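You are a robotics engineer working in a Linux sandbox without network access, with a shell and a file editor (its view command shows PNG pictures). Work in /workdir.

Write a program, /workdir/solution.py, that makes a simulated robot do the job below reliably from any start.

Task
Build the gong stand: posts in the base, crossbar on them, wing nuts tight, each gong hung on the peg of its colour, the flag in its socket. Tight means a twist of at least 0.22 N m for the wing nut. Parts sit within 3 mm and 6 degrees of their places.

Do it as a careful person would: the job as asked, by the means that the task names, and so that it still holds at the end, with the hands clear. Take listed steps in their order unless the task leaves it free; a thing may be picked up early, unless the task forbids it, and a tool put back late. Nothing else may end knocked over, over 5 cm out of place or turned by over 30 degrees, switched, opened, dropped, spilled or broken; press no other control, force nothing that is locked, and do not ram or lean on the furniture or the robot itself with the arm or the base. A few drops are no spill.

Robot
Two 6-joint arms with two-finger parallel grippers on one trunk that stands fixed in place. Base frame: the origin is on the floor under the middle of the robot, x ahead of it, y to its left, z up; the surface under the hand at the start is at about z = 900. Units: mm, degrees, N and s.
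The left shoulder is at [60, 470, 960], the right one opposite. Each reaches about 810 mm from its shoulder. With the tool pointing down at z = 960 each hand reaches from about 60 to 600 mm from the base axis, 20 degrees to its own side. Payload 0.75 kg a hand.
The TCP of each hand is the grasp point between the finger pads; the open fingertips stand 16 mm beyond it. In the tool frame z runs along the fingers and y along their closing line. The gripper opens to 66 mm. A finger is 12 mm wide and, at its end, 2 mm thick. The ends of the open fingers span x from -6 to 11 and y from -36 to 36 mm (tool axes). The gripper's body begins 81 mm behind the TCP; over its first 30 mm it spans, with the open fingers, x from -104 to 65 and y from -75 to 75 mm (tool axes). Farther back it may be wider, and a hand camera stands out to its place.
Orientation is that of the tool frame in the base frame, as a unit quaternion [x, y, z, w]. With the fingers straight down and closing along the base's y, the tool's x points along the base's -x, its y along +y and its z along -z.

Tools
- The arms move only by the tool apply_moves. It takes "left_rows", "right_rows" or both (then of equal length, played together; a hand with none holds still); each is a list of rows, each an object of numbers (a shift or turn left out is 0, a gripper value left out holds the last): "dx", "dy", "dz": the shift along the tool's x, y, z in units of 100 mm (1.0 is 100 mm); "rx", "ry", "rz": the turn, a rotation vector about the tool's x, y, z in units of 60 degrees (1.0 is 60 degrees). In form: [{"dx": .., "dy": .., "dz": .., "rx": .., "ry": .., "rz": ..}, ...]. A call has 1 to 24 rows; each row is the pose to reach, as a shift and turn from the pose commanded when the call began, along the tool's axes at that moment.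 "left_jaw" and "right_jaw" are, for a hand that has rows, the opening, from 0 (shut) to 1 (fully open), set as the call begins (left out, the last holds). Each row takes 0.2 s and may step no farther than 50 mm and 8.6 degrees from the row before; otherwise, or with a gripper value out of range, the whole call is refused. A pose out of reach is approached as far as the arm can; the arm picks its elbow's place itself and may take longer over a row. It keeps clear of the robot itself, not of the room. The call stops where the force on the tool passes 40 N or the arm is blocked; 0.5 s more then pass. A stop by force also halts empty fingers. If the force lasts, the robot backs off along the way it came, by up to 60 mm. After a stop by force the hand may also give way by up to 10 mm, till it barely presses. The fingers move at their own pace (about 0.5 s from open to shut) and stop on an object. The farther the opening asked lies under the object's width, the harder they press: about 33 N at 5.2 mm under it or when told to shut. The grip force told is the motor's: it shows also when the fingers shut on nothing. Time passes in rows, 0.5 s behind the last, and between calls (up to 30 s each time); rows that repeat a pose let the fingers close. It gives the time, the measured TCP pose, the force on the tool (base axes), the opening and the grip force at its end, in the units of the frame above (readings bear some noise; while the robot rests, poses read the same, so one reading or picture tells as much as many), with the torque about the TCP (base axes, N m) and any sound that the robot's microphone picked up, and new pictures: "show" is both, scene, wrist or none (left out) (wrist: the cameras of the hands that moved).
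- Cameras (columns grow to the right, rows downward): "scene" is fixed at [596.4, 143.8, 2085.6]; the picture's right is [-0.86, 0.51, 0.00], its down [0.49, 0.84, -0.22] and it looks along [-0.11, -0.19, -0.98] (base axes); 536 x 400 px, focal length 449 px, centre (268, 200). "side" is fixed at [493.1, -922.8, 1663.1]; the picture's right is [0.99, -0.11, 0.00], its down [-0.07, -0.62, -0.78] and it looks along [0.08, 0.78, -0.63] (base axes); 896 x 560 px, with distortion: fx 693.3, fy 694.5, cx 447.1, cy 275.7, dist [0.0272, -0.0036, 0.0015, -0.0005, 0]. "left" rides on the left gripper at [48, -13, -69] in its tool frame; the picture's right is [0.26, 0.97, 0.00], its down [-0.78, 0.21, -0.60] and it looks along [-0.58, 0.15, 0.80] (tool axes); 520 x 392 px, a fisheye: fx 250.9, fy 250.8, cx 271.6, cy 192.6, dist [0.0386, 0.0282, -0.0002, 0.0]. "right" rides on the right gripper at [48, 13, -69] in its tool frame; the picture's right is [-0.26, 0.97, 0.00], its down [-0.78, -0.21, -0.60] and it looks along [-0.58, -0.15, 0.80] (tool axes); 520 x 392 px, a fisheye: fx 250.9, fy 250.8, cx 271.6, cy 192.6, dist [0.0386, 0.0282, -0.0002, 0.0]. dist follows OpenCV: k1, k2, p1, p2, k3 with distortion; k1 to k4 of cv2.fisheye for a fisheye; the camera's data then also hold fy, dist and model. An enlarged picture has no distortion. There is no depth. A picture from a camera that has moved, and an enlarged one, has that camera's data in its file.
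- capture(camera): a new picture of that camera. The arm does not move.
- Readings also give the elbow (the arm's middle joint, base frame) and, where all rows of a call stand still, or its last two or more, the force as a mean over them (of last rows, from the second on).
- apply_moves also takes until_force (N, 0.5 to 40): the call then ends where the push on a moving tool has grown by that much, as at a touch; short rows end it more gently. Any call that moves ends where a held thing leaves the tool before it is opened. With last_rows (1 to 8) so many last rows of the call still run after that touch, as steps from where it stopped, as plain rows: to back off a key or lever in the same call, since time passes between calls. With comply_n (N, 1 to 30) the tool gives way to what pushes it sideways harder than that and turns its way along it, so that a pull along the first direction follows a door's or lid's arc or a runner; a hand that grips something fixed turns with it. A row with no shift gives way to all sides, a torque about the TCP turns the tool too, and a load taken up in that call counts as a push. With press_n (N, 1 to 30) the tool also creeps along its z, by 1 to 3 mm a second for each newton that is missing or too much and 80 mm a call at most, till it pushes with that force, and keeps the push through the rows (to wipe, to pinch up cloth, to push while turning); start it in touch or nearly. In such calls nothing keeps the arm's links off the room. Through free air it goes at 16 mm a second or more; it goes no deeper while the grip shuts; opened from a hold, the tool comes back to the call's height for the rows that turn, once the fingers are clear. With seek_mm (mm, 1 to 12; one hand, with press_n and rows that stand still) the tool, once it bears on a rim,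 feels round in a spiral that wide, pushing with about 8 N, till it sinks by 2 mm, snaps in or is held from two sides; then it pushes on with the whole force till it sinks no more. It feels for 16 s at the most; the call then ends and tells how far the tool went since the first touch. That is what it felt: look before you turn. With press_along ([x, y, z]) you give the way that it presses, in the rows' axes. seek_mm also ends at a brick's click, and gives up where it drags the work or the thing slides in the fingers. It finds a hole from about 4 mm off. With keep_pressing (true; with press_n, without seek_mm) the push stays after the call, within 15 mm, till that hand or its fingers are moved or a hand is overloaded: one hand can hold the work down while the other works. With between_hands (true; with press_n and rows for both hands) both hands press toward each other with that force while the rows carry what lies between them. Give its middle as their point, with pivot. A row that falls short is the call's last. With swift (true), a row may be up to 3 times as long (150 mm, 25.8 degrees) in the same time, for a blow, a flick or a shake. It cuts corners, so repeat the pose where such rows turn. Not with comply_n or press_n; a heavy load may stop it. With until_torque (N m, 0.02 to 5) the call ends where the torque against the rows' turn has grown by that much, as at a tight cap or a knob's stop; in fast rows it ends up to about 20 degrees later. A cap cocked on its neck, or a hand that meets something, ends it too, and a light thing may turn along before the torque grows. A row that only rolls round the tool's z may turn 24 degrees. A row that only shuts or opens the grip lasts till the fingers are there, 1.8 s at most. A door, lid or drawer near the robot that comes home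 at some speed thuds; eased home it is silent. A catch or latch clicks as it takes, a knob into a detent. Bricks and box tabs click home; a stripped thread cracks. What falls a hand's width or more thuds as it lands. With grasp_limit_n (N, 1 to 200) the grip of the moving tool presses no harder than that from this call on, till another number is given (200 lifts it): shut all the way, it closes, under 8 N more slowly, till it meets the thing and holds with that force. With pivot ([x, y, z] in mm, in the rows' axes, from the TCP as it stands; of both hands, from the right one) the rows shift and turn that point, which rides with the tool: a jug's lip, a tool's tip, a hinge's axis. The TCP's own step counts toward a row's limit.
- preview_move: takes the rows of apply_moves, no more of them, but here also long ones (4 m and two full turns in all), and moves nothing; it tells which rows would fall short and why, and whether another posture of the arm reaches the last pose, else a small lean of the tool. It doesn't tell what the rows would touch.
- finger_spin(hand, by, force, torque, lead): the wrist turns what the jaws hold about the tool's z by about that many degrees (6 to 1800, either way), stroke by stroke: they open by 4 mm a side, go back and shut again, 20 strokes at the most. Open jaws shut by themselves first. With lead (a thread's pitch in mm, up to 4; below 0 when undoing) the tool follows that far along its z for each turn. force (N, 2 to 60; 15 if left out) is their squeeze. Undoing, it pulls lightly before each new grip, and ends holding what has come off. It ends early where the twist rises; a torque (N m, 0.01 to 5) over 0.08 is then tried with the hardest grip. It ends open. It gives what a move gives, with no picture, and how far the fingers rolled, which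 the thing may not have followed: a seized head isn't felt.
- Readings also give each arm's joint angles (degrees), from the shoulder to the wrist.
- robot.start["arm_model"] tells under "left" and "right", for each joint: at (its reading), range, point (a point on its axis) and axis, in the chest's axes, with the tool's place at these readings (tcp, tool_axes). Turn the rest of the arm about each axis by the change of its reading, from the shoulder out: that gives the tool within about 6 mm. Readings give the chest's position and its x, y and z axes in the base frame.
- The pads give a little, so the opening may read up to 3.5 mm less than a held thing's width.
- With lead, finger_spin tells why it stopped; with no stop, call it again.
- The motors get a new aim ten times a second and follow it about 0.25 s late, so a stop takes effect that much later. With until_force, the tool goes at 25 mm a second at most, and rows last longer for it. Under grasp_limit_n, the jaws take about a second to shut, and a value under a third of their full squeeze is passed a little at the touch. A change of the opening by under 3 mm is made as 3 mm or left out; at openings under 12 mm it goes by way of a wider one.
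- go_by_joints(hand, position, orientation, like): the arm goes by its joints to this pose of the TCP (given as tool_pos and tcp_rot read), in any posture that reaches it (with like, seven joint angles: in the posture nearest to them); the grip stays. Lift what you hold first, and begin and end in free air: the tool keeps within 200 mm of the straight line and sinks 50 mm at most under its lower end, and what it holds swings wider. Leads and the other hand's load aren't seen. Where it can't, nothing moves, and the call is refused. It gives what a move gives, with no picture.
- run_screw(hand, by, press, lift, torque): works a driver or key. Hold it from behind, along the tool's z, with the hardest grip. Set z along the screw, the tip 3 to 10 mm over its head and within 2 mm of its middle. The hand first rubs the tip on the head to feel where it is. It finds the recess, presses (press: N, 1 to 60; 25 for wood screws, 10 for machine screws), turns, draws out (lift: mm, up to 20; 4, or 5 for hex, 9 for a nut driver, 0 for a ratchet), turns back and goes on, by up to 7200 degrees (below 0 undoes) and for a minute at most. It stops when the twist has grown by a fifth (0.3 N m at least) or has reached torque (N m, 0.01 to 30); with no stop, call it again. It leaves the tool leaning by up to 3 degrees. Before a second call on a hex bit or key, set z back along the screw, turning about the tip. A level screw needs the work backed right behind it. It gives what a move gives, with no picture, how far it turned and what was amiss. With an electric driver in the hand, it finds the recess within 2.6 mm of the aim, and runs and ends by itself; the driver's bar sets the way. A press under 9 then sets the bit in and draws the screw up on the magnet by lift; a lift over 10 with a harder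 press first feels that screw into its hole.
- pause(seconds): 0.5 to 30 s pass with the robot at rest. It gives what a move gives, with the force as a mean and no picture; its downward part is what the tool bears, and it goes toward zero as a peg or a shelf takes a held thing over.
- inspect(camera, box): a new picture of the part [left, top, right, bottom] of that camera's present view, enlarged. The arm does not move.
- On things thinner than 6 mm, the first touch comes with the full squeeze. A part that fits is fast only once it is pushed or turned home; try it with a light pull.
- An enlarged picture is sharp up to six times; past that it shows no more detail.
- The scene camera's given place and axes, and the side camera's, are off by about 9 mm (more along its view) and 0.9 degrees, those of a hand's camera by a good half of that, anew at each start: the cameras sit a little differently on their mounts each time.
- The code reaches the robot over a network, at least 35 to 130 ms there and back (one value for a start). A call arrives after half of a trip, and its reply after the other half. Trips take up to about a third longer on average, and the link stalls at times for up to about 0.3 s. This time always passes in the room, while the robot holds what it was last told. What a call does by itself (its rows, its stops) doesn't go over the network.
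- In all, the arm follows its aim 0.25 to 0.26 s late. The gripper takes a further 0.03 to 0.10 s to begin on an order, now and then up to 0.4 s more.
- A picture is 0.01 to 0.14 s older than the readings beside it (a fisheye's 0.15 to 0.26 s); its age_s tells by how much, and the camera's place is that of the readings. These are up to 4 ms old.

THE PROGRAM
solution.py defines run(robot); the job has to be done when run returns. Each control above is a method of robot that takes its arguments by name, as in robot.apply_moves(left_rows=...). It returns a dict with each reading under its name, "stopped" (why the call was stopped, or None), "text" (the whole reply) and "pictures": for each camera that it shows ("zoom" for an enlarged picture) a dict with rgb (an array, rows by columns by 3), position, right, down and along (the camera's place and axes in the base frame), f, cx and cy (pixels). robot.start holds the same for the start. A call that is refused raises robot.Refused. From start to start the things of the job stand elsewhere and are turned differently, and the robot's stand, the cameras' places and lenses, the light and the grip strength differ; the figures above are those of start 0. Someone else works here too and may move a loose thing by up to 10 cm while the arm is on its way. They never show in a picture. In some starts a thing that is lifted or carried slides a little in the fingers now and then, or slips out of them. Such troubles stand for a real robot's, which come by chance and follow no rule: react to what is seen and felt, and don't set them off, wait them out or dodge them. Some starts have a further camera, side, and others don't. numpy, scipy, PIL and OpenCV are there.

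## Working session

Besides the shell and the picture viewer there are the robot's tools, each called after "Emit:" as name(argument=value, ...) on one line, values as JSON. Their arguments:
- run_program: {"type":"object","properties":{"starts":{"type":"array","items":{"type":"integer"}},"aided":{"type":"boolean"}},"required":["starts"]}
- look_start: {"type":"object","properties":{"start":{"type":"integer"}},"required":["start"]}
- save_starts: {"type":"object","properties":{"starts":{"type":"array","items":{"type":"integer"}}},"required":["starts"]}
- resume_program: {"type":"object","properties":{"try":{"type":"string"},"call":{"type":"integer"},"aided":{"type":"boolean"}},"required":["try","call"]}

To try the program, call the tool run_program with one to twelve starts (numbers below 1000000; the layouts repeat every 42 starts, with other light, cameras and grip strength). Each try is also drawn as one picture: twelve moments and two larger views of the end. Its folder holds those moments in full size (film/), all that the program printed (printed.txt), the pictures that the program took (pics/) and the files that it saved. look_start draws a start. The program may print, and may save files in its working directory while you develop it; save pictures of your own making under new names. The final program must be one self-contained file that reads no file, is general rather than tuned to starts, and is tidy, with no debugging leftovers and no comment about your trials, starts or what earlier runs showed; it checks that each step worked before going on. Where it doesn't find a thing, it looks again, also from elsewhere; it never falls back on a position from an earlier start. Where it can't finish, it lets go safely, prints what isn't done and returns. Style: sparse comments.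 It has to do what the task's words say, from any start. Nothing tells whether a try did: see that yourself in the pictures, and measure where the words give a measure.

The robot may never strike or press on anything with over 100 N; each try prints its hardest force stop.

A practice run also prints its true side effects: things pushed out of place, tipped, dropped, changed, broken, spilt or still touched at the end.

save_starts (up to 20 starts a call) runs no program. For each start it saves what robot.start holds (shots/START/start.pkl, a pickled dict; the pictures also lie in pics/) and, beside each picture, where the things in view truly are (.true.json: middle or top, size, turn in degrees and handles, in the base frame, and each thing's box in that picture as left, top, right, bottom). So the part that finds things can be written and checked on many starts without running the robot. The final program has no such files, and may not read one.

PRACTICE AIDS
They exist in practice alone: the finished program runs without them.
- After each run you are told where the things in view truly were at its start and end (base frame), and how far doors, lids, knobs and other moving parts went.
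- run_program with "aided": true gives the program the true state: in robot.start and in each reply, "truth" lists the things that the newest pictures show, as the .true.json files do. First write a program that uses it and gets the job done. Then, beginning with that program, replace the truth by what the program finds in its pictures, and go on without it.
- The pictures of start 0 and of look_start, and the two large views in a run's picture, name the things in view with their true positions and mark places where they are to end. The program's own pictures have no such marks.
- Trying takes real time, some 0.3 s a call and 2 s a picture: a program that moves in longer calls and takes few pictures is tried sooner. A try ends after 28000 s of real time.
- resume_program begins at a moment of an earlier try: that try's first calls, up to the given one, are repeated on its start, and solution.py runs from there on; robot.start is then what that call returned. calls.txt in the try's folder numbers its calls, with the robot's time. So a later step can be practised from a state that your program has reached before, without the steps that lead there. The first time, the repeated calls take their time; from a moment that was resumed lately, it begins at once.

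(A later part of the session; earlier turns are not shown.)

```bash
cd /workdir; cat src/s00_geom.py src/s10_shape.py src/s15_parts.py
```

```text
"""Builds the gong stand with two soft arms, guided by edge models fitted to the pictures."""
import collections
import copy
import functools
import itertools

import cv2
import numpy as np
from scipy.spatial import ConvexHull
from scipy.spatial.transform import Rotation

X, Y, Z = np.eye(3)
RNG = np.random.default_rng(0)


class Trouble(Exception):
    pass


class Lost(Trouble):
    def __init__(self, thing):
        super().__init__("the %s is not where it was thought to be" % thing.name)
        self.thing = thing


# ---------------------------------------------------------------- geometry

def unit(v):
    v = np.asarray(v, float)
    return v / np.maximum(np.linalg.norm(v, axis=-1, keepdims=True), 1e-9)


def norm(v):
    return float(np.linalg.norm(v))


def rot(axis, degrees=1.0):
    return cv2.Rodrigues(np.radians(degrees) * np.asarray(axis, float))[0]


def rotvec(R):
    return Rotation.from_matrix(R).as_rotvec(degrees=True)


def pose(p=(0, 0, 0), R=None):
    T = np.eye(4)
    T[:3, 3] = p
    if R is not None:
        T[:3, :3] = R
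    return T


def flat_pose(x, y, z, yaw):
    return pose((x, y, z), rot(Z, yaw))


def inv(T):
    return pose(-T[:3, :3].T @ T[:3, 3], T[:3, :3].T)


def at(T, points):
    return np.asarray(points, float) @ T[:3, :3].T + T[:3, 3]


def shifted(T, shift):
    return pose(T[:3, 3] + shift, T[:3, :3])


def twist(d, pivot):
    """The rigid move that shifts the pivot by d[:3] and turns about it by d[3:] degrees."""
    R = rot(d[3:])
    return pose(pivot + d[:3] - R @ pivot, R)


def untwist(T, pivot):
    return np.r_[at(T, pivot) - pivot, rotvec(T[:3, :3])]


def between(A, B, share):
    return twist(share * untwist(B @ inv(A), A[:3, 3]), A[:3, 3]) @ A


def yaw_of(v):
    return float(np.degrees(np.arctan2(v[1], v[0])))


def angle(a, b):
    return float(np.degrees(np.arccos(np.clip(unit(a) @ unit(b), -1, 1))))


def frame(z, y):
    z = unit(z)
    x = unit(np.cross(y, z))
    return np.c_[x, np.cross(z, x), z]


def skew(v):
    return np.array([[0, -v[2], v[1]], [v[2], 0, -v[0]], [-v[1], v[0], 0]])


def box_points(x, y, z):
    return np.array(list(itertools.product(x, y, z)), float)


def half_spaces(points):
    return np.unique(ConvexHull(points).equations.round(4), axis=0)


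# ---------------------------------------------------------------- shapes

class Shape:
    """Edge samples (point, tangent, two face normals, length, shade), round flanks and convex solids.

    Shade -1 marks the outline of a dark part, +1 the rim of a dark hole.
    """

    def __init__(self):
        self.edges, self.flanks, self.solids, self.bounds = np.zeros((0, 14)), [], [], []

    def edge(self, a, b, n1, n2, shade=0, trim=0.0):
        length = norm(b - a) - 2 * trim
        count = max(2, round(length / (2 if length < 40 else 4)))
        way = unit(b - a)
        rows = [np.r_[a + way * (trim + (i + .5) * length / count), way, n1, n2, length / count, shade]
                for i in range(count)]
        self.edges = np.vstack([self.edges, rows])

    def solid(self, points):
        self.solids.append(half_spaces(points))
        centre = np.mean(points, 0)
        self.bounds.append((centre, np.linalg.norm(points - centre, axis=1).max()))

    def prism(self, outline, z0, z1, T=np.eye(4), shade=0, trim=.5, skip=(), sharp=True, solid=True):
        R, n = T[:3, :3], len(outline)
        low, top = (at(T, [(x, y, z) for x, y in outline]) for z in (z0, z1))
        out = [unit(np.cross(low[(i + 1) % n] - low[i], R @ Z)) for i in range(n)]
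        for i in range(n):
            if i in skip:
                continue
            self.edge(top[i], top[(i + 1) % n], out[i], R @ Z, shade, trim)
            self.edge(low[i], low[(i + 1) % n], out[i], -R @ Z, shade, trim)
            if sharp and (i - 1) % n not in skip and out[i] @ out[i - 1] < .8:
                self.edge(low[i], top[i], out[i], out[i - 1], shade)
        if solid:
            self.solid(np.r_[low, top])

    def block(self, sx, sy, z0, z1, x=0.0, **how):
        outline = [(x - sx / 2, -sy / 2), (x + sx / 2, -sy / 2), (x + sx / 2, sy / 2), (x - sx / 2, sy / 2)]
        self.prism(outline, z0, z1, **how)

    def square_hole(self, side, centre):
        for k in range(4):
            out, way = rot(Z, 90 * k) @ X, rot(Z, 90 * k) @ Y
            self.edge(centre + (out - way) * side / 2, centre + (out + way) * side / 2, Z, Z, 1, .5)

    def ring(self, radius, z, T, slopes, shade=0):
        """A circle round T's z axis; slopes are the two faces' normals as (radial, axial)."""
        count = int(np.clip(radius * 4, 12, 28))
        for k in range(count):
            R = T[:3, :3] @ rot(Z, 360 * k / count)
            n1, n2 = (R @ unit((r, 0, a)) for r, a in slopes)
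            row = np.r_[T[:3, 3] + R @ (radius, 0, z), R @ Y, n1, n2, 2 * np.pi * radius / count, shade]
            self.edges = np.vstack([self.edges, row])

    def round_hole(self, radius, z, T=np.eye(4), facing=1, shade=1):
        self.ring(radius, z, T, [(0, facing)] * 2, shade)

    def lathe(self, profile, T=np.eye(4), foot=True, top=True):
        slopes = [(0, -1)] + [(b[1] - a[1], a[0] - b[0]) for a, b in zip(profile, profile[1:])] + [(0, 1)]
        for i, (r, z) in enumerate(profile):
            if (i or foot) and (i < len(profile) - 1 or top):
                self.ring(r, z, T, slopes[i:i + 2])
        for a, b in zip(profile, profile[1:]):
            if b[1] - a[1] > 1.5:
                self.flanks.append((T, a, b))
        turn = np.arange(10) * np.pi / 5
        self.solid(at(T, [(r * np.cos(t), r * np.sin(t), z) for r, z in profile for t in turn]))

    def seen_from(self, eye):
        """Rows of point, tangent, length and the sign of the step in brightness to the tangent's side."""
        e = self.edges
        look = unit(eye - e[:, :3])
        f1, f2 = (e[:, 6:9] * look).sum(1), (e[:, 9:12] * look).sum(1)
        side = np.sign((np.cross(e[:, 3:6], look) * (e[:, 6:9] + e[:, 9:12])).sum(1))
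        sign = np.where(e[:, 13] > 0, 1, np.where((e[:, 13] < 0) & (f1 * f2 < 0), side, 0))
        rows = [np.c_[e[:, :6], e[:, 12], sign][np.maximum(f1, f2) > .1]]
        for T, (r0, z0), (r1, z1) in self.flanks:
            local = at(inv(T), eye)
            lean = (r0 + (r1 - r0) * (local[2] - z0) / (z1 - z0)) / max(norm(local[:2]), 1e-6)
            if abs(lean) < .95:
                count = max(2, round((z1 - z0) / 2))
                for way in (-1, 1):
                    t = np.arctan2(local[1], local[0]) + way * np.arccos(lean)
                    a, b = at(T, [(r * np.cos(t), r * np.sin(t), z) for r, z in ((r0, z0), (r1, z1))])
                    points = a + (np.arange(count)[:, None] + .5) / count * (b - a)
                    rows.append(np.c_[points, np.tile(np.r_[unit(b - a), norm(b - a) / count, 0], (count, 1))])
        return np.vstack(rows)

    def hides(self, eye, points, grow=-.35):
        hidden = np.zeros(len(points), bool)
        if not len(points):
            return hidden
        middle = points.mean(0)
        way, far = unit(middle - eye), norm(middle - eye)
        wide = np.linalg.norm(points - middle, axis=1).max()
        for planes, (centre, radius) in zip(self.solids, self.bounds):
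            along = np.clip((centre - eye) @ way, 0, far)
            if norm(eye + along * way - centre) > radius + wide + 1:
                continue
            start = planes[:, :3] @ eye + planes[:, 3] - grow
            rate = (points - eye) @ planes[:, :3].T
            cut = -start / np.where(np.abs(rate) < 1e-9, 1e-9, rate)
            enter = np.where(rate < 0, cut, 0).max(1)
            hidden |= enter < np.minimum(np.where(rate >= 0, cut, 1).min(1), 1)
        return hidden


# ---------------------------------------------------------------- the parts

COLOURS = ("white", "yellow", "orange", "red", "green", "blue")
GONG_WIDTH = dict(zip(COLOURS, (42, 38, 34, 30, 27, 24)))
PEG_X = dict(zip(COLOURS, (-102, -55, -12, 28, 66, 103)))
SPAN = 135
UPRIGHT = pose(R=rot(X, 90))


def base_shape():
    s = Shape()
    s.block(299.4, 79.6, 0, 7.4, shade=-1, trim=4, sharp=False)
    for x in (-SPAN, SPAN):
        s.block(27.4, 27.4, 7.4, 33.8, x, trim=2)
        s.square_hole(16.7, np.array([x, 0, 34]))
    return s


def bar_shape():
    s = Shape()
    s.block(299.6, 17.8, 0, 13.7, shade=-1, trim=2)
    for x in (-SPAN, SPAN):
        s.round_hole(3.6, 14, pose((x, 0, 0)))
        s.round_hole(3.6, 0, pose((x, 0, 0)), -1)
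    s.lathe([(7.9, 14), (7.9, 27.3)])
    s.round_hole(4.4, 27.3)
    for x in PEG_X.values():
        T = pose((x, -9, 7), rot(X, 90))
        s.lathe([(6.5, 0), (6.5, 11)], T)
        s.lathe([(2.5, 11), (2.5, 20.5)], T, foot=False, top=False)
        s.lathe([(4, 21), (1.5, 26)], T)
    return s


def post_shape():
    s = Shape()
    s.block(16, 16, 0, 112)
    s.lathe([(3, 112), (3, 137), (2, 138)])
    return s


def gong_shape(colour):
    s, w = Shape(), GONG_WIDTH[colour] / 2
    top = 2 * w + 33
    s.prism([(-w, 0), (w, 0), (w, 2 * w), (9.9, 2 * w), (9.9, top), (-9.9, top), (-9.9, 2 * w), (-w, 2 * w)],
            -2, 2, UPRIGHT, trim=1.5, sharp=False, solid=False)
    s.solid(box_points((-w, w), (-2, 2), (0, 2 * w)))
    s.solid(box_points((-10, 10), (-2, 2), (0, top)))
    for face in (-1, 1):
        s.round_hole(5.75, 2 * face, pose((0, 0, top - 17), rot(X, 90)), face, 0)
    return s


def nut_shape():
    s = Shape()
    s.lathe([(8.5, .2), (8.5, 11.8)])
    s.round_hole(3.3, 11.4)
    s.round_hole(3.3, .6, facing=-1)
    for turn in (0, 180):
        s.prism([(8, 2.9), (15.8, 8.1), (17.8, 20.6), (12.5, 22.7), (8, 12.5)], -1.95, 1.95,
                pose(R=rot(Z, turn)) @ UPRIGHT, trim=1, skip=(4,), sharp=False)
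    return s


def flag_shape():
    s = Shape()
    s.lathe([(4, 0), (4, 12)], top=False)
    s.lathe([(6, 12), (6, 40.2), (2, 44)], top=False)
    s.lathe([(2, 44), (2, 75)], foot=False)
    s.prism([(2, 50), (36.2, 62), (2, 74.4)], -.75, .75, UPRIGHT, skip=(2,), sharp=False)
    return s


def holder_shape(sx, sy, sz):
    s = Shape()
    s.block(sx, sy, 0, sz, trim=6, sharp=False)
    return s


def finger_shape(side):
    s, flip = Shape(), np.array([1, side, 1])
    s.edge(flip * (9.4, 0, 16), flip * (-.3, 0, 16), -side * Y, Z, -1, .7)
    s.edge(flip * (-.3, 0, 16), flip * (-22.9, 6.1, -48), -side * Y, -X, -1, 1)
    s.edge(flip * (9.4, 2.6, 16), flip * (17.8, 19.85, -25), flip * (1, -.5, 0), flip * (0, 1, .5), -1, 1)
    s.solid(flip * [(9.4, 0, 16), (-.3, 0, 16), (9.4, 2.6, 16), (-.3, 2.6, 16), (21, 26, -40), (21, 5, -40),
                    (-27, 7, -60), (-27, 33, -60)])
    s.solid(flip * [(21, 5, -37), (21, 28, -37), (31, 5, -43), (31, 30, -43), (35, 6, -58), (35, 33, -58),
                    (-27, 7, -60), (-27, 33, -60), (-27, 7, -81), (-27, 33, -81), (35, 7, -81), (35, 33, -81)])
    return s


FINGERS = {side: finger_shape(side) for side in (-1, 1)}


def fingers_at(T, width):
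    return [(shape, T @ pose((0, side * width / 2, 0))) for side, shape in FINGERS.items()]
```

```bash
cd /workdir; cat src/s20_view.py src/s25_space.py src/s30_chain.py src/s35_world.py
```

```text
# ---------------------------------------------------------------- pictures and fitting

class View:
    """A picture and the pose of its camera."""

    def __init__(self, picture, T=None):
        self.rgb = np.ascontiguousarray(picture["rgb"], np.uint8)
        self.height, self.width = self.rgb.shape[:2]
        self.focal = np.array([picture["f"], picture.get("fy", picture["f"])])
        self.centre = np.array([picture["cx"], picture["cy"]]) - .5
        self.dist = picture["dist"] if picture.get("model") == "fisheye" else None
        axes = np.c_[picture["right"], picture["down"], picture["along"]]
        self.told = pose(picture["position"], Rotation.from_matrix(axes).as_matrix())
        self.T = self.told if T is None else T
        self.image = cv2.GaussianBlur(self.rgb.astype(np.float32), (0, 0), .7)
        self.maps = {}

    def shrunk(self, k):
        if k == 1:
            return self
        small = copy.copy(self)
        small.width, small.height, small.maps = self.width // k, self.height // k, {}
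        small.focal, small.centre = self.focal / k, (self.centre + .5) / k - .5
        whole = self.rgb[:small.height * k, :small.width * k].astype(np.float32)
        small.image = cv2.GaussianBlur(cv2.resize(whole, (small.width, small.height), interpolation=cv2.INTER_AREA),
                                       (0, 0), .6)
        return small

    def scale(self, point):
        """Pixels to the millimetre there."""
        p = at(inv(self.T), point)
        return self.focal[0] / max(p[2] if self.dist is None else norm(p), 20)

    def pixels(self, points):
        p = at(inv(self.T), points)
        if self.dist is None:
            return p[..., :2] / np.maximum(p[..., 2:], 1e-3) * self.focal + self.centre
        r = np.maximum(np.linalg.norm(p[..., :2], axis=-1, keepdims=True), 1e-9)
        t = np.arctan2(r, p[..., 2:])
        bent = t * (1 + sum(k * t ** (2 * i + 2) for i, k in enumerate(self.dist)))
        return p[..., :2] / r * bent * self.focal + self.centre

    def inside(self, uv, margin=3):
        ok = (uv >= margin).all(-1) & (uv < (self.width - 1 - margin, self.height - 1 - margin)).all(-1)
        return ok if self.dist is None else ok & (np.linalg.norm((uv - self.centre) / self.focal, axis=-1) < 1.08)

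    def sample(self, uv, image=None):
        grid = uv.reshape(len(uv), -1, 2).astype(np.float32)
        image = self.image if image is None else image
        out = cv2.remap(image, grid[..., 0], grid[..., 1], cv2.INTER_LINEAR, borderMode=cv2.BORDER_REPLICATE)
        return out.reshape(*uv.shape[:-1], -1)

    def edge_maps(self, slack):
        """Edge strength by direction (16 signed, then 8 unsigned), spread over slack pixels."""
        if 0 not in self.maps:
            gx, gy = (cv2.Sobel(self.image, cv2.CV_32F, *d, scale=1 / 8) for d in ((1, 0), (0, 1)))
            level = cv2.blur(self.image.mean(2), (5, 5)) + 40
            whole = np.sqrt((gx ** 2 + gy ** 2).mean(2)) + 1e-3
            power = (whole / level) ** 2
            power = power / (power + .03 ** 2)
            signed, plain = [], []
            for k in range(8):
                along = gx * np.cos(k * np.pi / 8) + gy * np.sin(k * np.pi / 8)
                plain.append(power * ((along ** 2).mean(2) / whole ** 2) ** 4)
                signed.append(along.mean(2) > 0)
            self.maps[0] = np.array([m * s for m, s in zip(plain, signed)]
                                    + [m * ~s for m, s in zip(plain, signed)] + plain, np.float32)
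        if slack not in self.maps:
            disc = cv2.getStructuringElement(cv2.MORPH_ELLIPSE, (slack // 2 * 2 + 1,) * 2)
            self.maps[slack] = np.array([cv2.GaussianBlur(cv2.dilate(m, disc), (0, 0), slack * .6)
                                         for m in self.maps[0]])
        return self.maps[slack]


class Outline:
    """The visible edge samples of placed shapes in a view, and how they shift with a twist about the pivot."""

    def __init__(self, view, placed, others, pivot):
        eye, rows = view.T[:3, 3], []
        for shape, T in placed:
            r = shape.seen_from(at(inv(T), eye))
            rows.append(np.c_[at(T, r[:, :3]), r[:, 3:6] @ T[:3, :3].T, r[:, 6:]])
        self.keep = np.zeros(sum(map(len, rows)), bool)
        rows = np.vstack(rows)
        index = np.flatnonzero(view.inside(view.pixels(rows[:, :3])) & ((rows[:, :3] - eye) @ view.T[:3, 2] > 10))
        for shapes, grow in ((placed, -.35), (others, .3)):
            for shape, T in shapes:
                index = index[~shape.hides(at(inv(T), eye), at(inv(T), rows[index, :3]), grow)]
        self.keep[index] = True
        rows = rows[index]
        self.view, self.points, self.sign = view, rows[:, :3], rows[:, 7]
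        self.uv = view.pixels(self.points)
        slide = np.stack([view.pixels(self.points + .05 * a) - self.uv for a in (X, Y, Z)], -1) / .05
        tangent = np.einsum("nij,nj->ni", slide, rows[:, 3:6])
        self.normal = unit(tangent)[:, ::-1] * (-1, 1)
        self.weight = np.minimum(np.linalg.norm(tangent, axis=1) * rows[:, 6] / 4, 1)
        arm = np.radians(self.points - pivot)
        self.jac = np.concatenate([slide, np.cross(arm[:, None], slide)], 2)

    def scores(self, twists, slack):
        maps = self.view.edge_maps(slack)
        pick = np.arange(0, len(self.uv), len(self.uv) // 350 + 1)
        towards = self.normal[pick] * np.where(self.sign[pick] < 0, -1, 1)[:, None]
        way = np.round(np.arctan2(towards[:, 1], towards[:, 0]) * 8 / np.pi).astype(int) % 16
        way = np.where(self.sign[pick] == 0, 16 + way % 8, way)
        u, v = ((self.uv[pick, k] + .5).astype(np.float32) + (twists @ self.jac[pick, k].T).astype(np.float32)
                for k in (0, 1))
        u, v = np.clip(u, 0, self.view.width - 1).astype(int), np.clip(v, 0, self.view.height - 1).astype(int)
        return maps[way, v, u] @ self.weight[pick] / self.weight[pick].sum()

    def match(self, reach):
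        """Per sample, the offset along its normal to the most likely edge, and that edge's strength."""
        steps = np.arange(-np.ceil(reach) - 2, np.ceil(reach) + 2.1, .5)
        line = self.uv[:, None] + steps[None, :, None] * self.normal[:, None]
        side = self.normal[:, None, ::-1] * (1, -1)
        values = sum(self.view.sample(line + k * side) for k in (-1, 0, 1)) / 3
        rise = values[:, 2:] - values[:, :-2]
        power = np.sqrt((rise ** 2).mean(2))
        contrast = (power / (values[:, 1:-1].mean(2) + 40))[:, 1:-1]
        right = (rise.mean(2) * self.sign[:, None] >= 0)[:, 1:-1]
        before, here, after = power[:, :-2], power[:, 1:-1], power[:, 2:]
        offset = steps[2:-2] + .25 * (before - after) / np.minimum(before - 2 * here + after, -1e-6)
        peak = (here >= before) & (here > after) & right
        strength = np.where(peak, contrast ** 2 / (contrast ** 2 + .025 ** 2), 0)
        offset = np.where(peak, offset, 0)
        best = (strength * (contrast + .1) * np.exp(-.5 * (offset / (.6 * reach)) ** 2)).argmax(1)
        rows = np.arange(len(best))
        return offset[rows, best], strength[rows, best]


class Fit:
    """Moves placed shapes as one body, within a prior spread, till their edges lie on those in the view."""

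    def __init__(self, view, placed, cov, pivot, others=()):
        self.placed, self.others, self.pivot = placed, others, pivot
        self.root = np.linalg.cholesky(cov + 1e-6 * np.eye(6))
        self.prior = np.linalg.inv(self.root @ self.root.T)
        self.d, self.quality, self.support, self.info = np.zeros(6), 0.0, 0.0, np.zeros((6, 6))
        line = self.outline(view, self.d)
        if len(line.uv) < 8:
            return
        doubt = np.sqrt(((line.jac @ self.root) ** 2).sum((1, 2)).mean())
        shrink = int(np.clip(min(doubt / 7, np.ptp(line.uv, axis=0).max() / 45), 1, 4))
        small = view.shrunk(shrink)
        starts = [self.d] + (self.search(small) if doubt > 1.5 else [])
        best = max((self.refine(small, d) for d in starts), key=lambda result: result[0])
        if shrink > 1:
            best = self.refine(view, best[1])
        _, self.d, self.quality, self.support, self.info = best

    def outline(self, view, d):
        move = twist(d, self.pivot)
        return Outline(view, [(shape, move @ T) for shape, T in self.placed], self.others, self.pivot + d[:3])

    def search(self, view):
        line = self.outline(view, np.zeros(6))
        if len(line.uv) < 8:
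            return []
        shift = line.jac @ self.root
        gains, axes = np.linalg.eigh(np.einsum("nij,nik->jk", shift, shift) / len(shift))
        gains = np.sqrt(np.maximum(gains, 1e-9))
        slack = next((s for s in (1, 2, 4) if np.prod(np.maximum(3 * gains / s, 1)) < 3000), 8)
        trials = np.r_[np.zeros((1, 6)), RNG.normal(size=(4000, 6))]
        while True:
            scores = line.scores(trials @ self.root.T, slack) - .004 * (trials ** 2).sum(1)
            order, best = np.argsort(-scores), []
            while len(order) and len(best) < (12 if slack > 1 else 3):
                best.append(trials[order[0]])
                order = order[np.linalg.norm((trials[order] - best[-1]) @ axes * gains, axis=1) > 1.5 * slack]
            if slack == 1:
                return [self.root @ b for b in best]
            jitter = RNG.normal(size=(len(best), 200, 6)) * np.minimum(.7 * slack / gains, .7)
            trials = np.r_[best, (np.array(best)[:, None] + jitter @ axes.T).reshape(-1, 6)]
            slack //= 2

    def refine(self, view, d):
        for reach in (4, 3, 2.5, 2):
            line = self.outline(view, d)
            if len(line.uv) < 8:
                return -1.0, d, 0.0, 0.0, np.zeros((6, 6))
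            offset, strength = line.match(reach)
            jac, step = np.einsum("ni,nij->nj", line.normal, line.jac), np.zeros(6)
            for _ in range(4):
                trust = line.weight * strength / (1 + ((offset - jac @ step) / (.4 * reach)) ** 2) ** 2
                info = (jac.T * trust) @ jac
                step = np.linalg.solve(info + self.prior, (jac.T * trust) @ offset - self.prior @ d)
            d = untwist(twist(step, self.pivot + d[:3]) @ twist(d, self.pivot), self.pivot)
        slack = max(.9, .25 * view.scale(self.pivot))
        support = float((line.weight * strength) @ np.exp(-.5 * ((offset - jac @ step) / slack) ** 2))
        quality = support / line.weight.sum()
        return quality - .004 * d @ self.prior @ d, d, quality, support, info

    def measurement(self, view):
        """Rows and values of unit noise; edges err together, so only a few count as independent."""
        gain = min(10 / max(self.support, 1), .5) / (.3 + .2 * view.scale(self.pivot)) ** 2
        sizes, axes = np.linalg.eigh(self.info)
        sizes, axes = sizes[sizes > 1e-6], axes[:, sizes > 1e-6]
        return (axes * np.sqrt(gain * sizes)).T, axes.T @ (self.info + self.prior) @ self.d * np.sqrt(gain / sizes)
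# ---------------------------------------------------------------- clearance

def box(x, y, z, T=np.eye(4)):
    low, high = np.array([x, y, z], float).T
    return T @ pose((low + high) / 2), (high - low) / 2


def skin(boxes, step):
    """Points on the faces of boxes."""
    points = []
    for T, half in boxes:
        grid = box_points(*(np.linspace(-h, h, int(np.ceil(2 * h / step)) + 1) for h in half))
        points.append(at(T, grid[(np.abs(grid) > half - 1e-6).any(1)]))
    return np.vstack(points)


def box_distance(local, half):
    out = np.abs(local) - half
    return np.sqrt((np.maximum(out, 0) ** 2).sum(-1)) + np.minimum(out.max(-1), 0)


def placed_boxes(boxes, T):
    return [(T @ B, half) for B, half in boxes]


class Cloud:
    """Surface points, each with the room that it asks for, in bunches that speed up the test against boxes."""

    FAR = 15.0

    def __init__(self, points, radius):
        bunches, todo = [], [np.c_[points, np.broadcast_to(radius, len(points))]]
        while todo:
            p = todo.pop()
            if len(p) <= 24:
                bunches.append(np.resize(p, (24, 4)))
            else:
                todo += np.array_split(p[p[:, np.ptp(p[:, :3], axis=0).argmax()].argsort()], 2)
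        self.bunches = np.array(bunches)
        self.centres = self.bunches[..., :3].mean(1)
        self.bounds = (np.linalg.norm(self.bunches[..., :3] - self.centres[:, None], axis=2)
                       + self.bunches[..., 3]).max(1)

    def gaps(self, poses, boxes):
        """The least gap to the boxes at each pose, up to FAR."""
        poses = np.reshape(poses, (-1, 4, 4))
        gaps = np.full(len(poses), self.FAR)
        if not boxes or not len(poses):
            return gaps
        halves = np.array([half for _, half in boxes])
        local = np.linalg.inv(np.array([T for T, _ in boxes])) @ poses[:, None]
        middle = self.centres.mean(0)
        whole = (np.linalg.norm(self.centres - middle, axis=1) + self.bounds).max()
        m, b = np.nonzero(box_distance(local[..., :3, :3] @ middle + local[..., :3, 3], halves) < whole + self.FAR)
        R, t = local[m, b, :3, :3].swapaxes(1, 2), local[m, b, None, :3, 3]
        k, g = np.nonzero(box_distance(self.centres @ R + t, halves[b, None]) < self.bounds + self.FAR)
        near = box_distance(self.bunches[g, :, :3] @ R[k] + t[k], halves[b[k], None]) - self.bunches[g, :, 3]
        np.minimum.at(gaps, m[k], near.min(1))
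        return gaps


HAND = [box((-30, 32), (-76, 76), (-100, -80)), box((-26, 26), (-28, 28), (-225, -100)),
        box((-23, 23), (-22, 22), (-14, 14), pose((-81, 0, -111), rot(Y, 25))),
        box((-62, -26), (-16, 16), (-140, -108)), box((32, 68), (-26, 26), (-94, -60))]
FOREARM = [box((-35, 35), (-35, 35), (-40, 310))]
FOREARM_CLOUD = Cloud(np.outer(np.arange(-20, 311, 22), Z), 48)
# Rows of z, least and most x, inner and outer y of a finger
FINGER = np.array([(16, -.3, 9.4, 0, 2.6), (-25, -14.8, 17.8, 3.8, 20), (-43, -21, 31, 5, 30),
                   (-60, -27, 35, 6, 33), (-80, -27, 35, 7, 33)])
FINGER_LEVELS = np.array([16, 12.5, 9, 5, 1, -4, -10, -17, -25, -34, -43, -52, -61, -70, -80])


def finger_section(z):
    return [np.interp(-z, -FINGER[:, 0], FINGER[:, k]) for k in range(1, 5)]


def hand_boxes(width):
    boxes = list(HAND)
    for front, back in zip(FINGER_LEVELS[::2], FINGER_LEVELS[2::2]):
        x0, x1, _, outer = finger_section(.3 * front + .7 * back)
        y = width / 2 + np.array([finger_section(front)[2], outer])
        boxes += [box((x0, x1), y, (back, front)), box((x0, x1), -y[::-1], (back, front))]
    return boxes


@functools.lru_cache(None)
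def hand_cloud(width):
    points = [skin(HAND, 13)]
    for z in FINGER_LEVELS:
        x0, x1, inner, outer = finger_section(z)
        for side in (-1, 1):
            points.append(box_points(np.linspace(x0, x1, 4 if z > -20 else 6),
                                     side * (width / 2 + np.linspace(inner, outer, 2 if z > 0 else 3)), [z]))
    points = np.vstack(points)
    return Cloud(points, np.interp(points[:, 2], (-80, -25, 12), (5, 2, 0)))
# ---------------------------------------------------------------- arm kinematics

def turns(axis, degrees):
    c, s = np.cos(np.radians(degrees)), np.sin(np.radians(degrees))
    i, j = (axis + 1) % 3, (axis + 2) % 3
    R = np.zeros(np.shape(degrees) + (3, 3))
    R[..., axis, axis], R[..., i, i], R[..., j, j], R[..., j, i], R[..., i, j] = 1, c, c, s, -s
    return R


def tool_reading(reply, name):
    return pose(reply[name + "_tool_pos"], Rotation.from_quat(reply[name + "_tcp_rot"]).as_matrix())


class Chain:
    """Waist, shoulder, elbow and a spherical wrist, seen from the shoulder; all angles zero is straight up."""

    USED = [0, 1, 3, 4, 5, 6]

    def __init__(self, model):
        point, axis, read = (np.array(model[key], float)[self.USED] for key in ("point", "axis", "at"))
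        self.shoulder = point[1]
        self.upper, self.fore, self.hand = (norm(b - a) for a, b in
                                            ((point[1], point[2]), (point[2], point[4]), (point[4], model["tcp"])))
        tool = pose(model["tcp"] - self.shoulder, Rotation.from_matrix(np.transpose(model["tool_axes"])).as_matrix())
        q = min(self.solve(tool)[0], key=lambda q: abs(abs(q[3]) - abs(read[3])))
        self.sign = np.sign((self.axes(q)[0] * axis).sum(1))
        self.zero = q - self.sign * read
        self.low, self.high = np.sort(np.array(model["range"])[self.USED].T * self.sign + self.zero, 0)

    def links(self, q):
        """The elbow, the wrist, the forearm's axes and the tool's pose."""
        q = np.moveaxis(np.asarray(q, float), -1, 0)
        waist = turns(2, q[0])
        forearm = waist @ turns(1, q[1] + q[2])
        elbow = (waist @ turns(1, q[1]))[..., 2] * self.upper
        wrist = elbow + forearm[..., 2] * self.fore
        T = np.zeros(q.shape[1:] + (4, 4))
        T[..., :3, :3] = forearm @ turns(2, q[3]) @ turns(1, q[4]) @ turns(2, q[5])
        T[..., :3, 3], T[..., 3, 3] = wrist + T[..., :3, 2] * self.hand, 1
        return elbow, wrist, forearm, T

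    def tool(self, q):
        return self.links(q)[3]

    def axes(self, q):
        elbow, wrist, forearm, T = self.links(q)
        return (np.array([Z, forearm[:, 1], forearm[:, 1], forearm[:, 2], forearm @ turns(2, q[3])[:, 1], T[:3, 2]]),
                np.array([0 * Z, 0 * Z, elbow, wrist, wrist, wrist]))

    def jacobian(self, q):
        """The tool's twist in its own axes for a degree of each joint."""
        (axes, points), T = self.axes(q), self.tool(q)
        return np.r_[T[:3, :3].T @ np.radians(np.cross(axes, T[:3, 3] - points)).T, T[:3, :3].T @ axes.T]

    def solve(self, T):
        """Both wrist postures for each pose, and how many millimetres of reach are to spare."""
        wrist = T[..., :3, 3] - self.hand * T[..., :3, 2]
        far, a, b = np.linalg.norm(wrist, axis=-1), self.upper, self.fore
        bend = np.arccos(np.clip((far ** 2 - a * a - b * b) / (2 * a * b), -1, 1))
        lean = np.arccos(wrist[..., 2] / far) - np.arctan2(b * np.sin(bend), a + b * np.cos(bend))
        arm = np.degrees([np.arctan2(wrist[..., 1], wrist[..., 0]), lean, bend])
        M = np.swapaxes(turns(2, arm[0]) @ turns(1, arm[1] + arm[2]), -1, -2) @ T[..., :3, :3]
        both = [[*arm, *np.degrees([np.arctan2(s * M[..., 1, 2], s * M[..., 0, 2]),
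                                    s * np.arccos(np.clip(M[..., 2, 2], -1, 1)),
                                    np.arctan2(s * M[..., 2, 1], -s * M[..., 2, 0])])] for s in (1, -1)]
        return np.moveaxis(np.array(both), (0, 1), (-2, -1)), a + b - far

    def nearest(self, T, like):
        both = like + (self.solve(T)[0] - like + 180) % 360 - 180
        return both[np.abs(both - like).sum(1).argmin()]
# ---------------------------------------------------------------- what is known of the world

def carry(T, pivot):
    """Turns a twist in T's own axes into one in the world's axes about the pivot."""
    R = T[:3, :3]
    return np.block([[R, np.radians(skew(T[:3, 3] - pivot) @ R)], [0 * R, R]])


class Beliefs:
    """A Kalman filter over the errors of all frames: cameras, arms and things."""

    def __init__(self):
        self.frames, self.cov = [], np.zeros((0, 0))

    def effect(self, a, b, pivot):
        return a.effect(pivot) - (b.effect(pivot) if b else 0)

    def spread(self, a, b, pivot):
        H = self.effect(a, b, pivot)
        return H @ self.cov @ H.T

    def learn(self, a, b, pivot, rows, values, noise, gate=np.inf):
        """Takes in that rows times a's twist against b equals the values, unless that is too much of a surprise."""
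        H = rows @ self.effect(a, b, pivot)
        link = self.cov @ H.T
        weigh = np.linalg.inv(H @ link + noise)
        if values @ weigh @ values > gate:
            return False
        self.cov = self.cov - link @ weigh @ link.T
        self.cov = (self.cov + self.cov.T) / 2
        errors = link @ weigh @ values
        for frame_ in self.frames:
            frame_.nudge(errors[frame_.slot])
        return True

    def tell(self, a, b, W, sigmas):
        """Takes in that a lies at W against b, to within sigmas along and about W's axes."""
        rows = np.linalg.inv(carry(W, W[:3, 3]))
        self.learn(a, b, W[:3, 3], rows, rows @ untwist(W @ inv(a.W), W[:3, 3]), np.diag(np.square(sigmas)))


class Frame:
    def __init__(self, beliefs, T, sigmas, parent=None):
        self.beliefs, self.T, self.parent = beliefs, T, parent
        self.slot = slice(len(beliefs.cov), len(beliefs.cov) + 6)
        beliefs.cov = np.pad(beliefs.cov, (0, 6))
        beliefs.cov[self.slot, self.slot] = np.diag(np.square(sigmas))
        beliefs.frames.append(self)

    @property
    def W(self):
        return self.parent.W @ self.T if self.parent else self.T

    def own_effect(self, pivot):
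        return carry(self.W, pivot)

    def effect(self, pivot):
        H = self.parent.effect(pivot) if self.parent else np.zeros((6, len(self.beliefs.cov)))
        H[:, self.slot] += self.own_effect(pivot)
        return H

    def nudge(self, d):
        self.T = self.T @ twist(d, 0 * Z)

    def fade(self, keep):
        self.beliefs.cov[self.slot] *= keep
        self.beliefs.cov[:, self.slot] *= keep

    def loosen(self, sigmas, about=None):
        """Adds doubt along and about the axes of a world pose, or the frame's own."""
        about = self.W if about is None else about
        A = np.linalg.solve(carry(self.W, about[:3, 3]), carry(about, about[:3, 3]))
        self.beliefs.cov[self.slot, self.slot] += (A * np.square(sigmas)) @ A.T

    def attach(self, parent):
        W, A = self.W, np.eye(len(self.beliefs.cov))
        A[self.slot] = np.linalg.solve(carry(W, W[:3, 3]), self.beliefs.effect(self, parent, W[:3, 3]))
        self.beliefs.cov = A @ self.beliefs.cov @ A.T
        self.parent, self.T = parent, inv(parent.W) @ W if parent else W

    def put(self, W, sigmas, parent=None, about=None):
        self.parent, self.T = parent, inv(parent.W) @ W if parent else W
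        self.fade(0)
        self.loosen(sigmas, about)

    def rides_on(self, other):
        return self is other or (self.parent is not None and self.parent.rides_on(other))


class Marker:
    """A pose that is fixed on a frame."""

    def __init__(self, on, T):
        self.W, self.effect = on.W @ T, on.effect


class Joints(Frame):
    """The pose that the joint readings give, with the errors of their zeros."""

    def __init__(self, beliefs, chain, parent):
        super().__init__(beliefs, np.eye(4), (1, 1, 1, 2.5, 2.5, 2.5), parent)
        self.chain, self.read, self.offset = chain, np.zeros(6), np.zeros(6)

    def own_effect(self, pivot):
        return carry(self.W, pivot) @ self.chain.jacobian(self.read + self.offset)

    def nudge(self, d):
        self.offset = self.offset + d
        self.T = self.chain.tool(self.read + self.offset)
```

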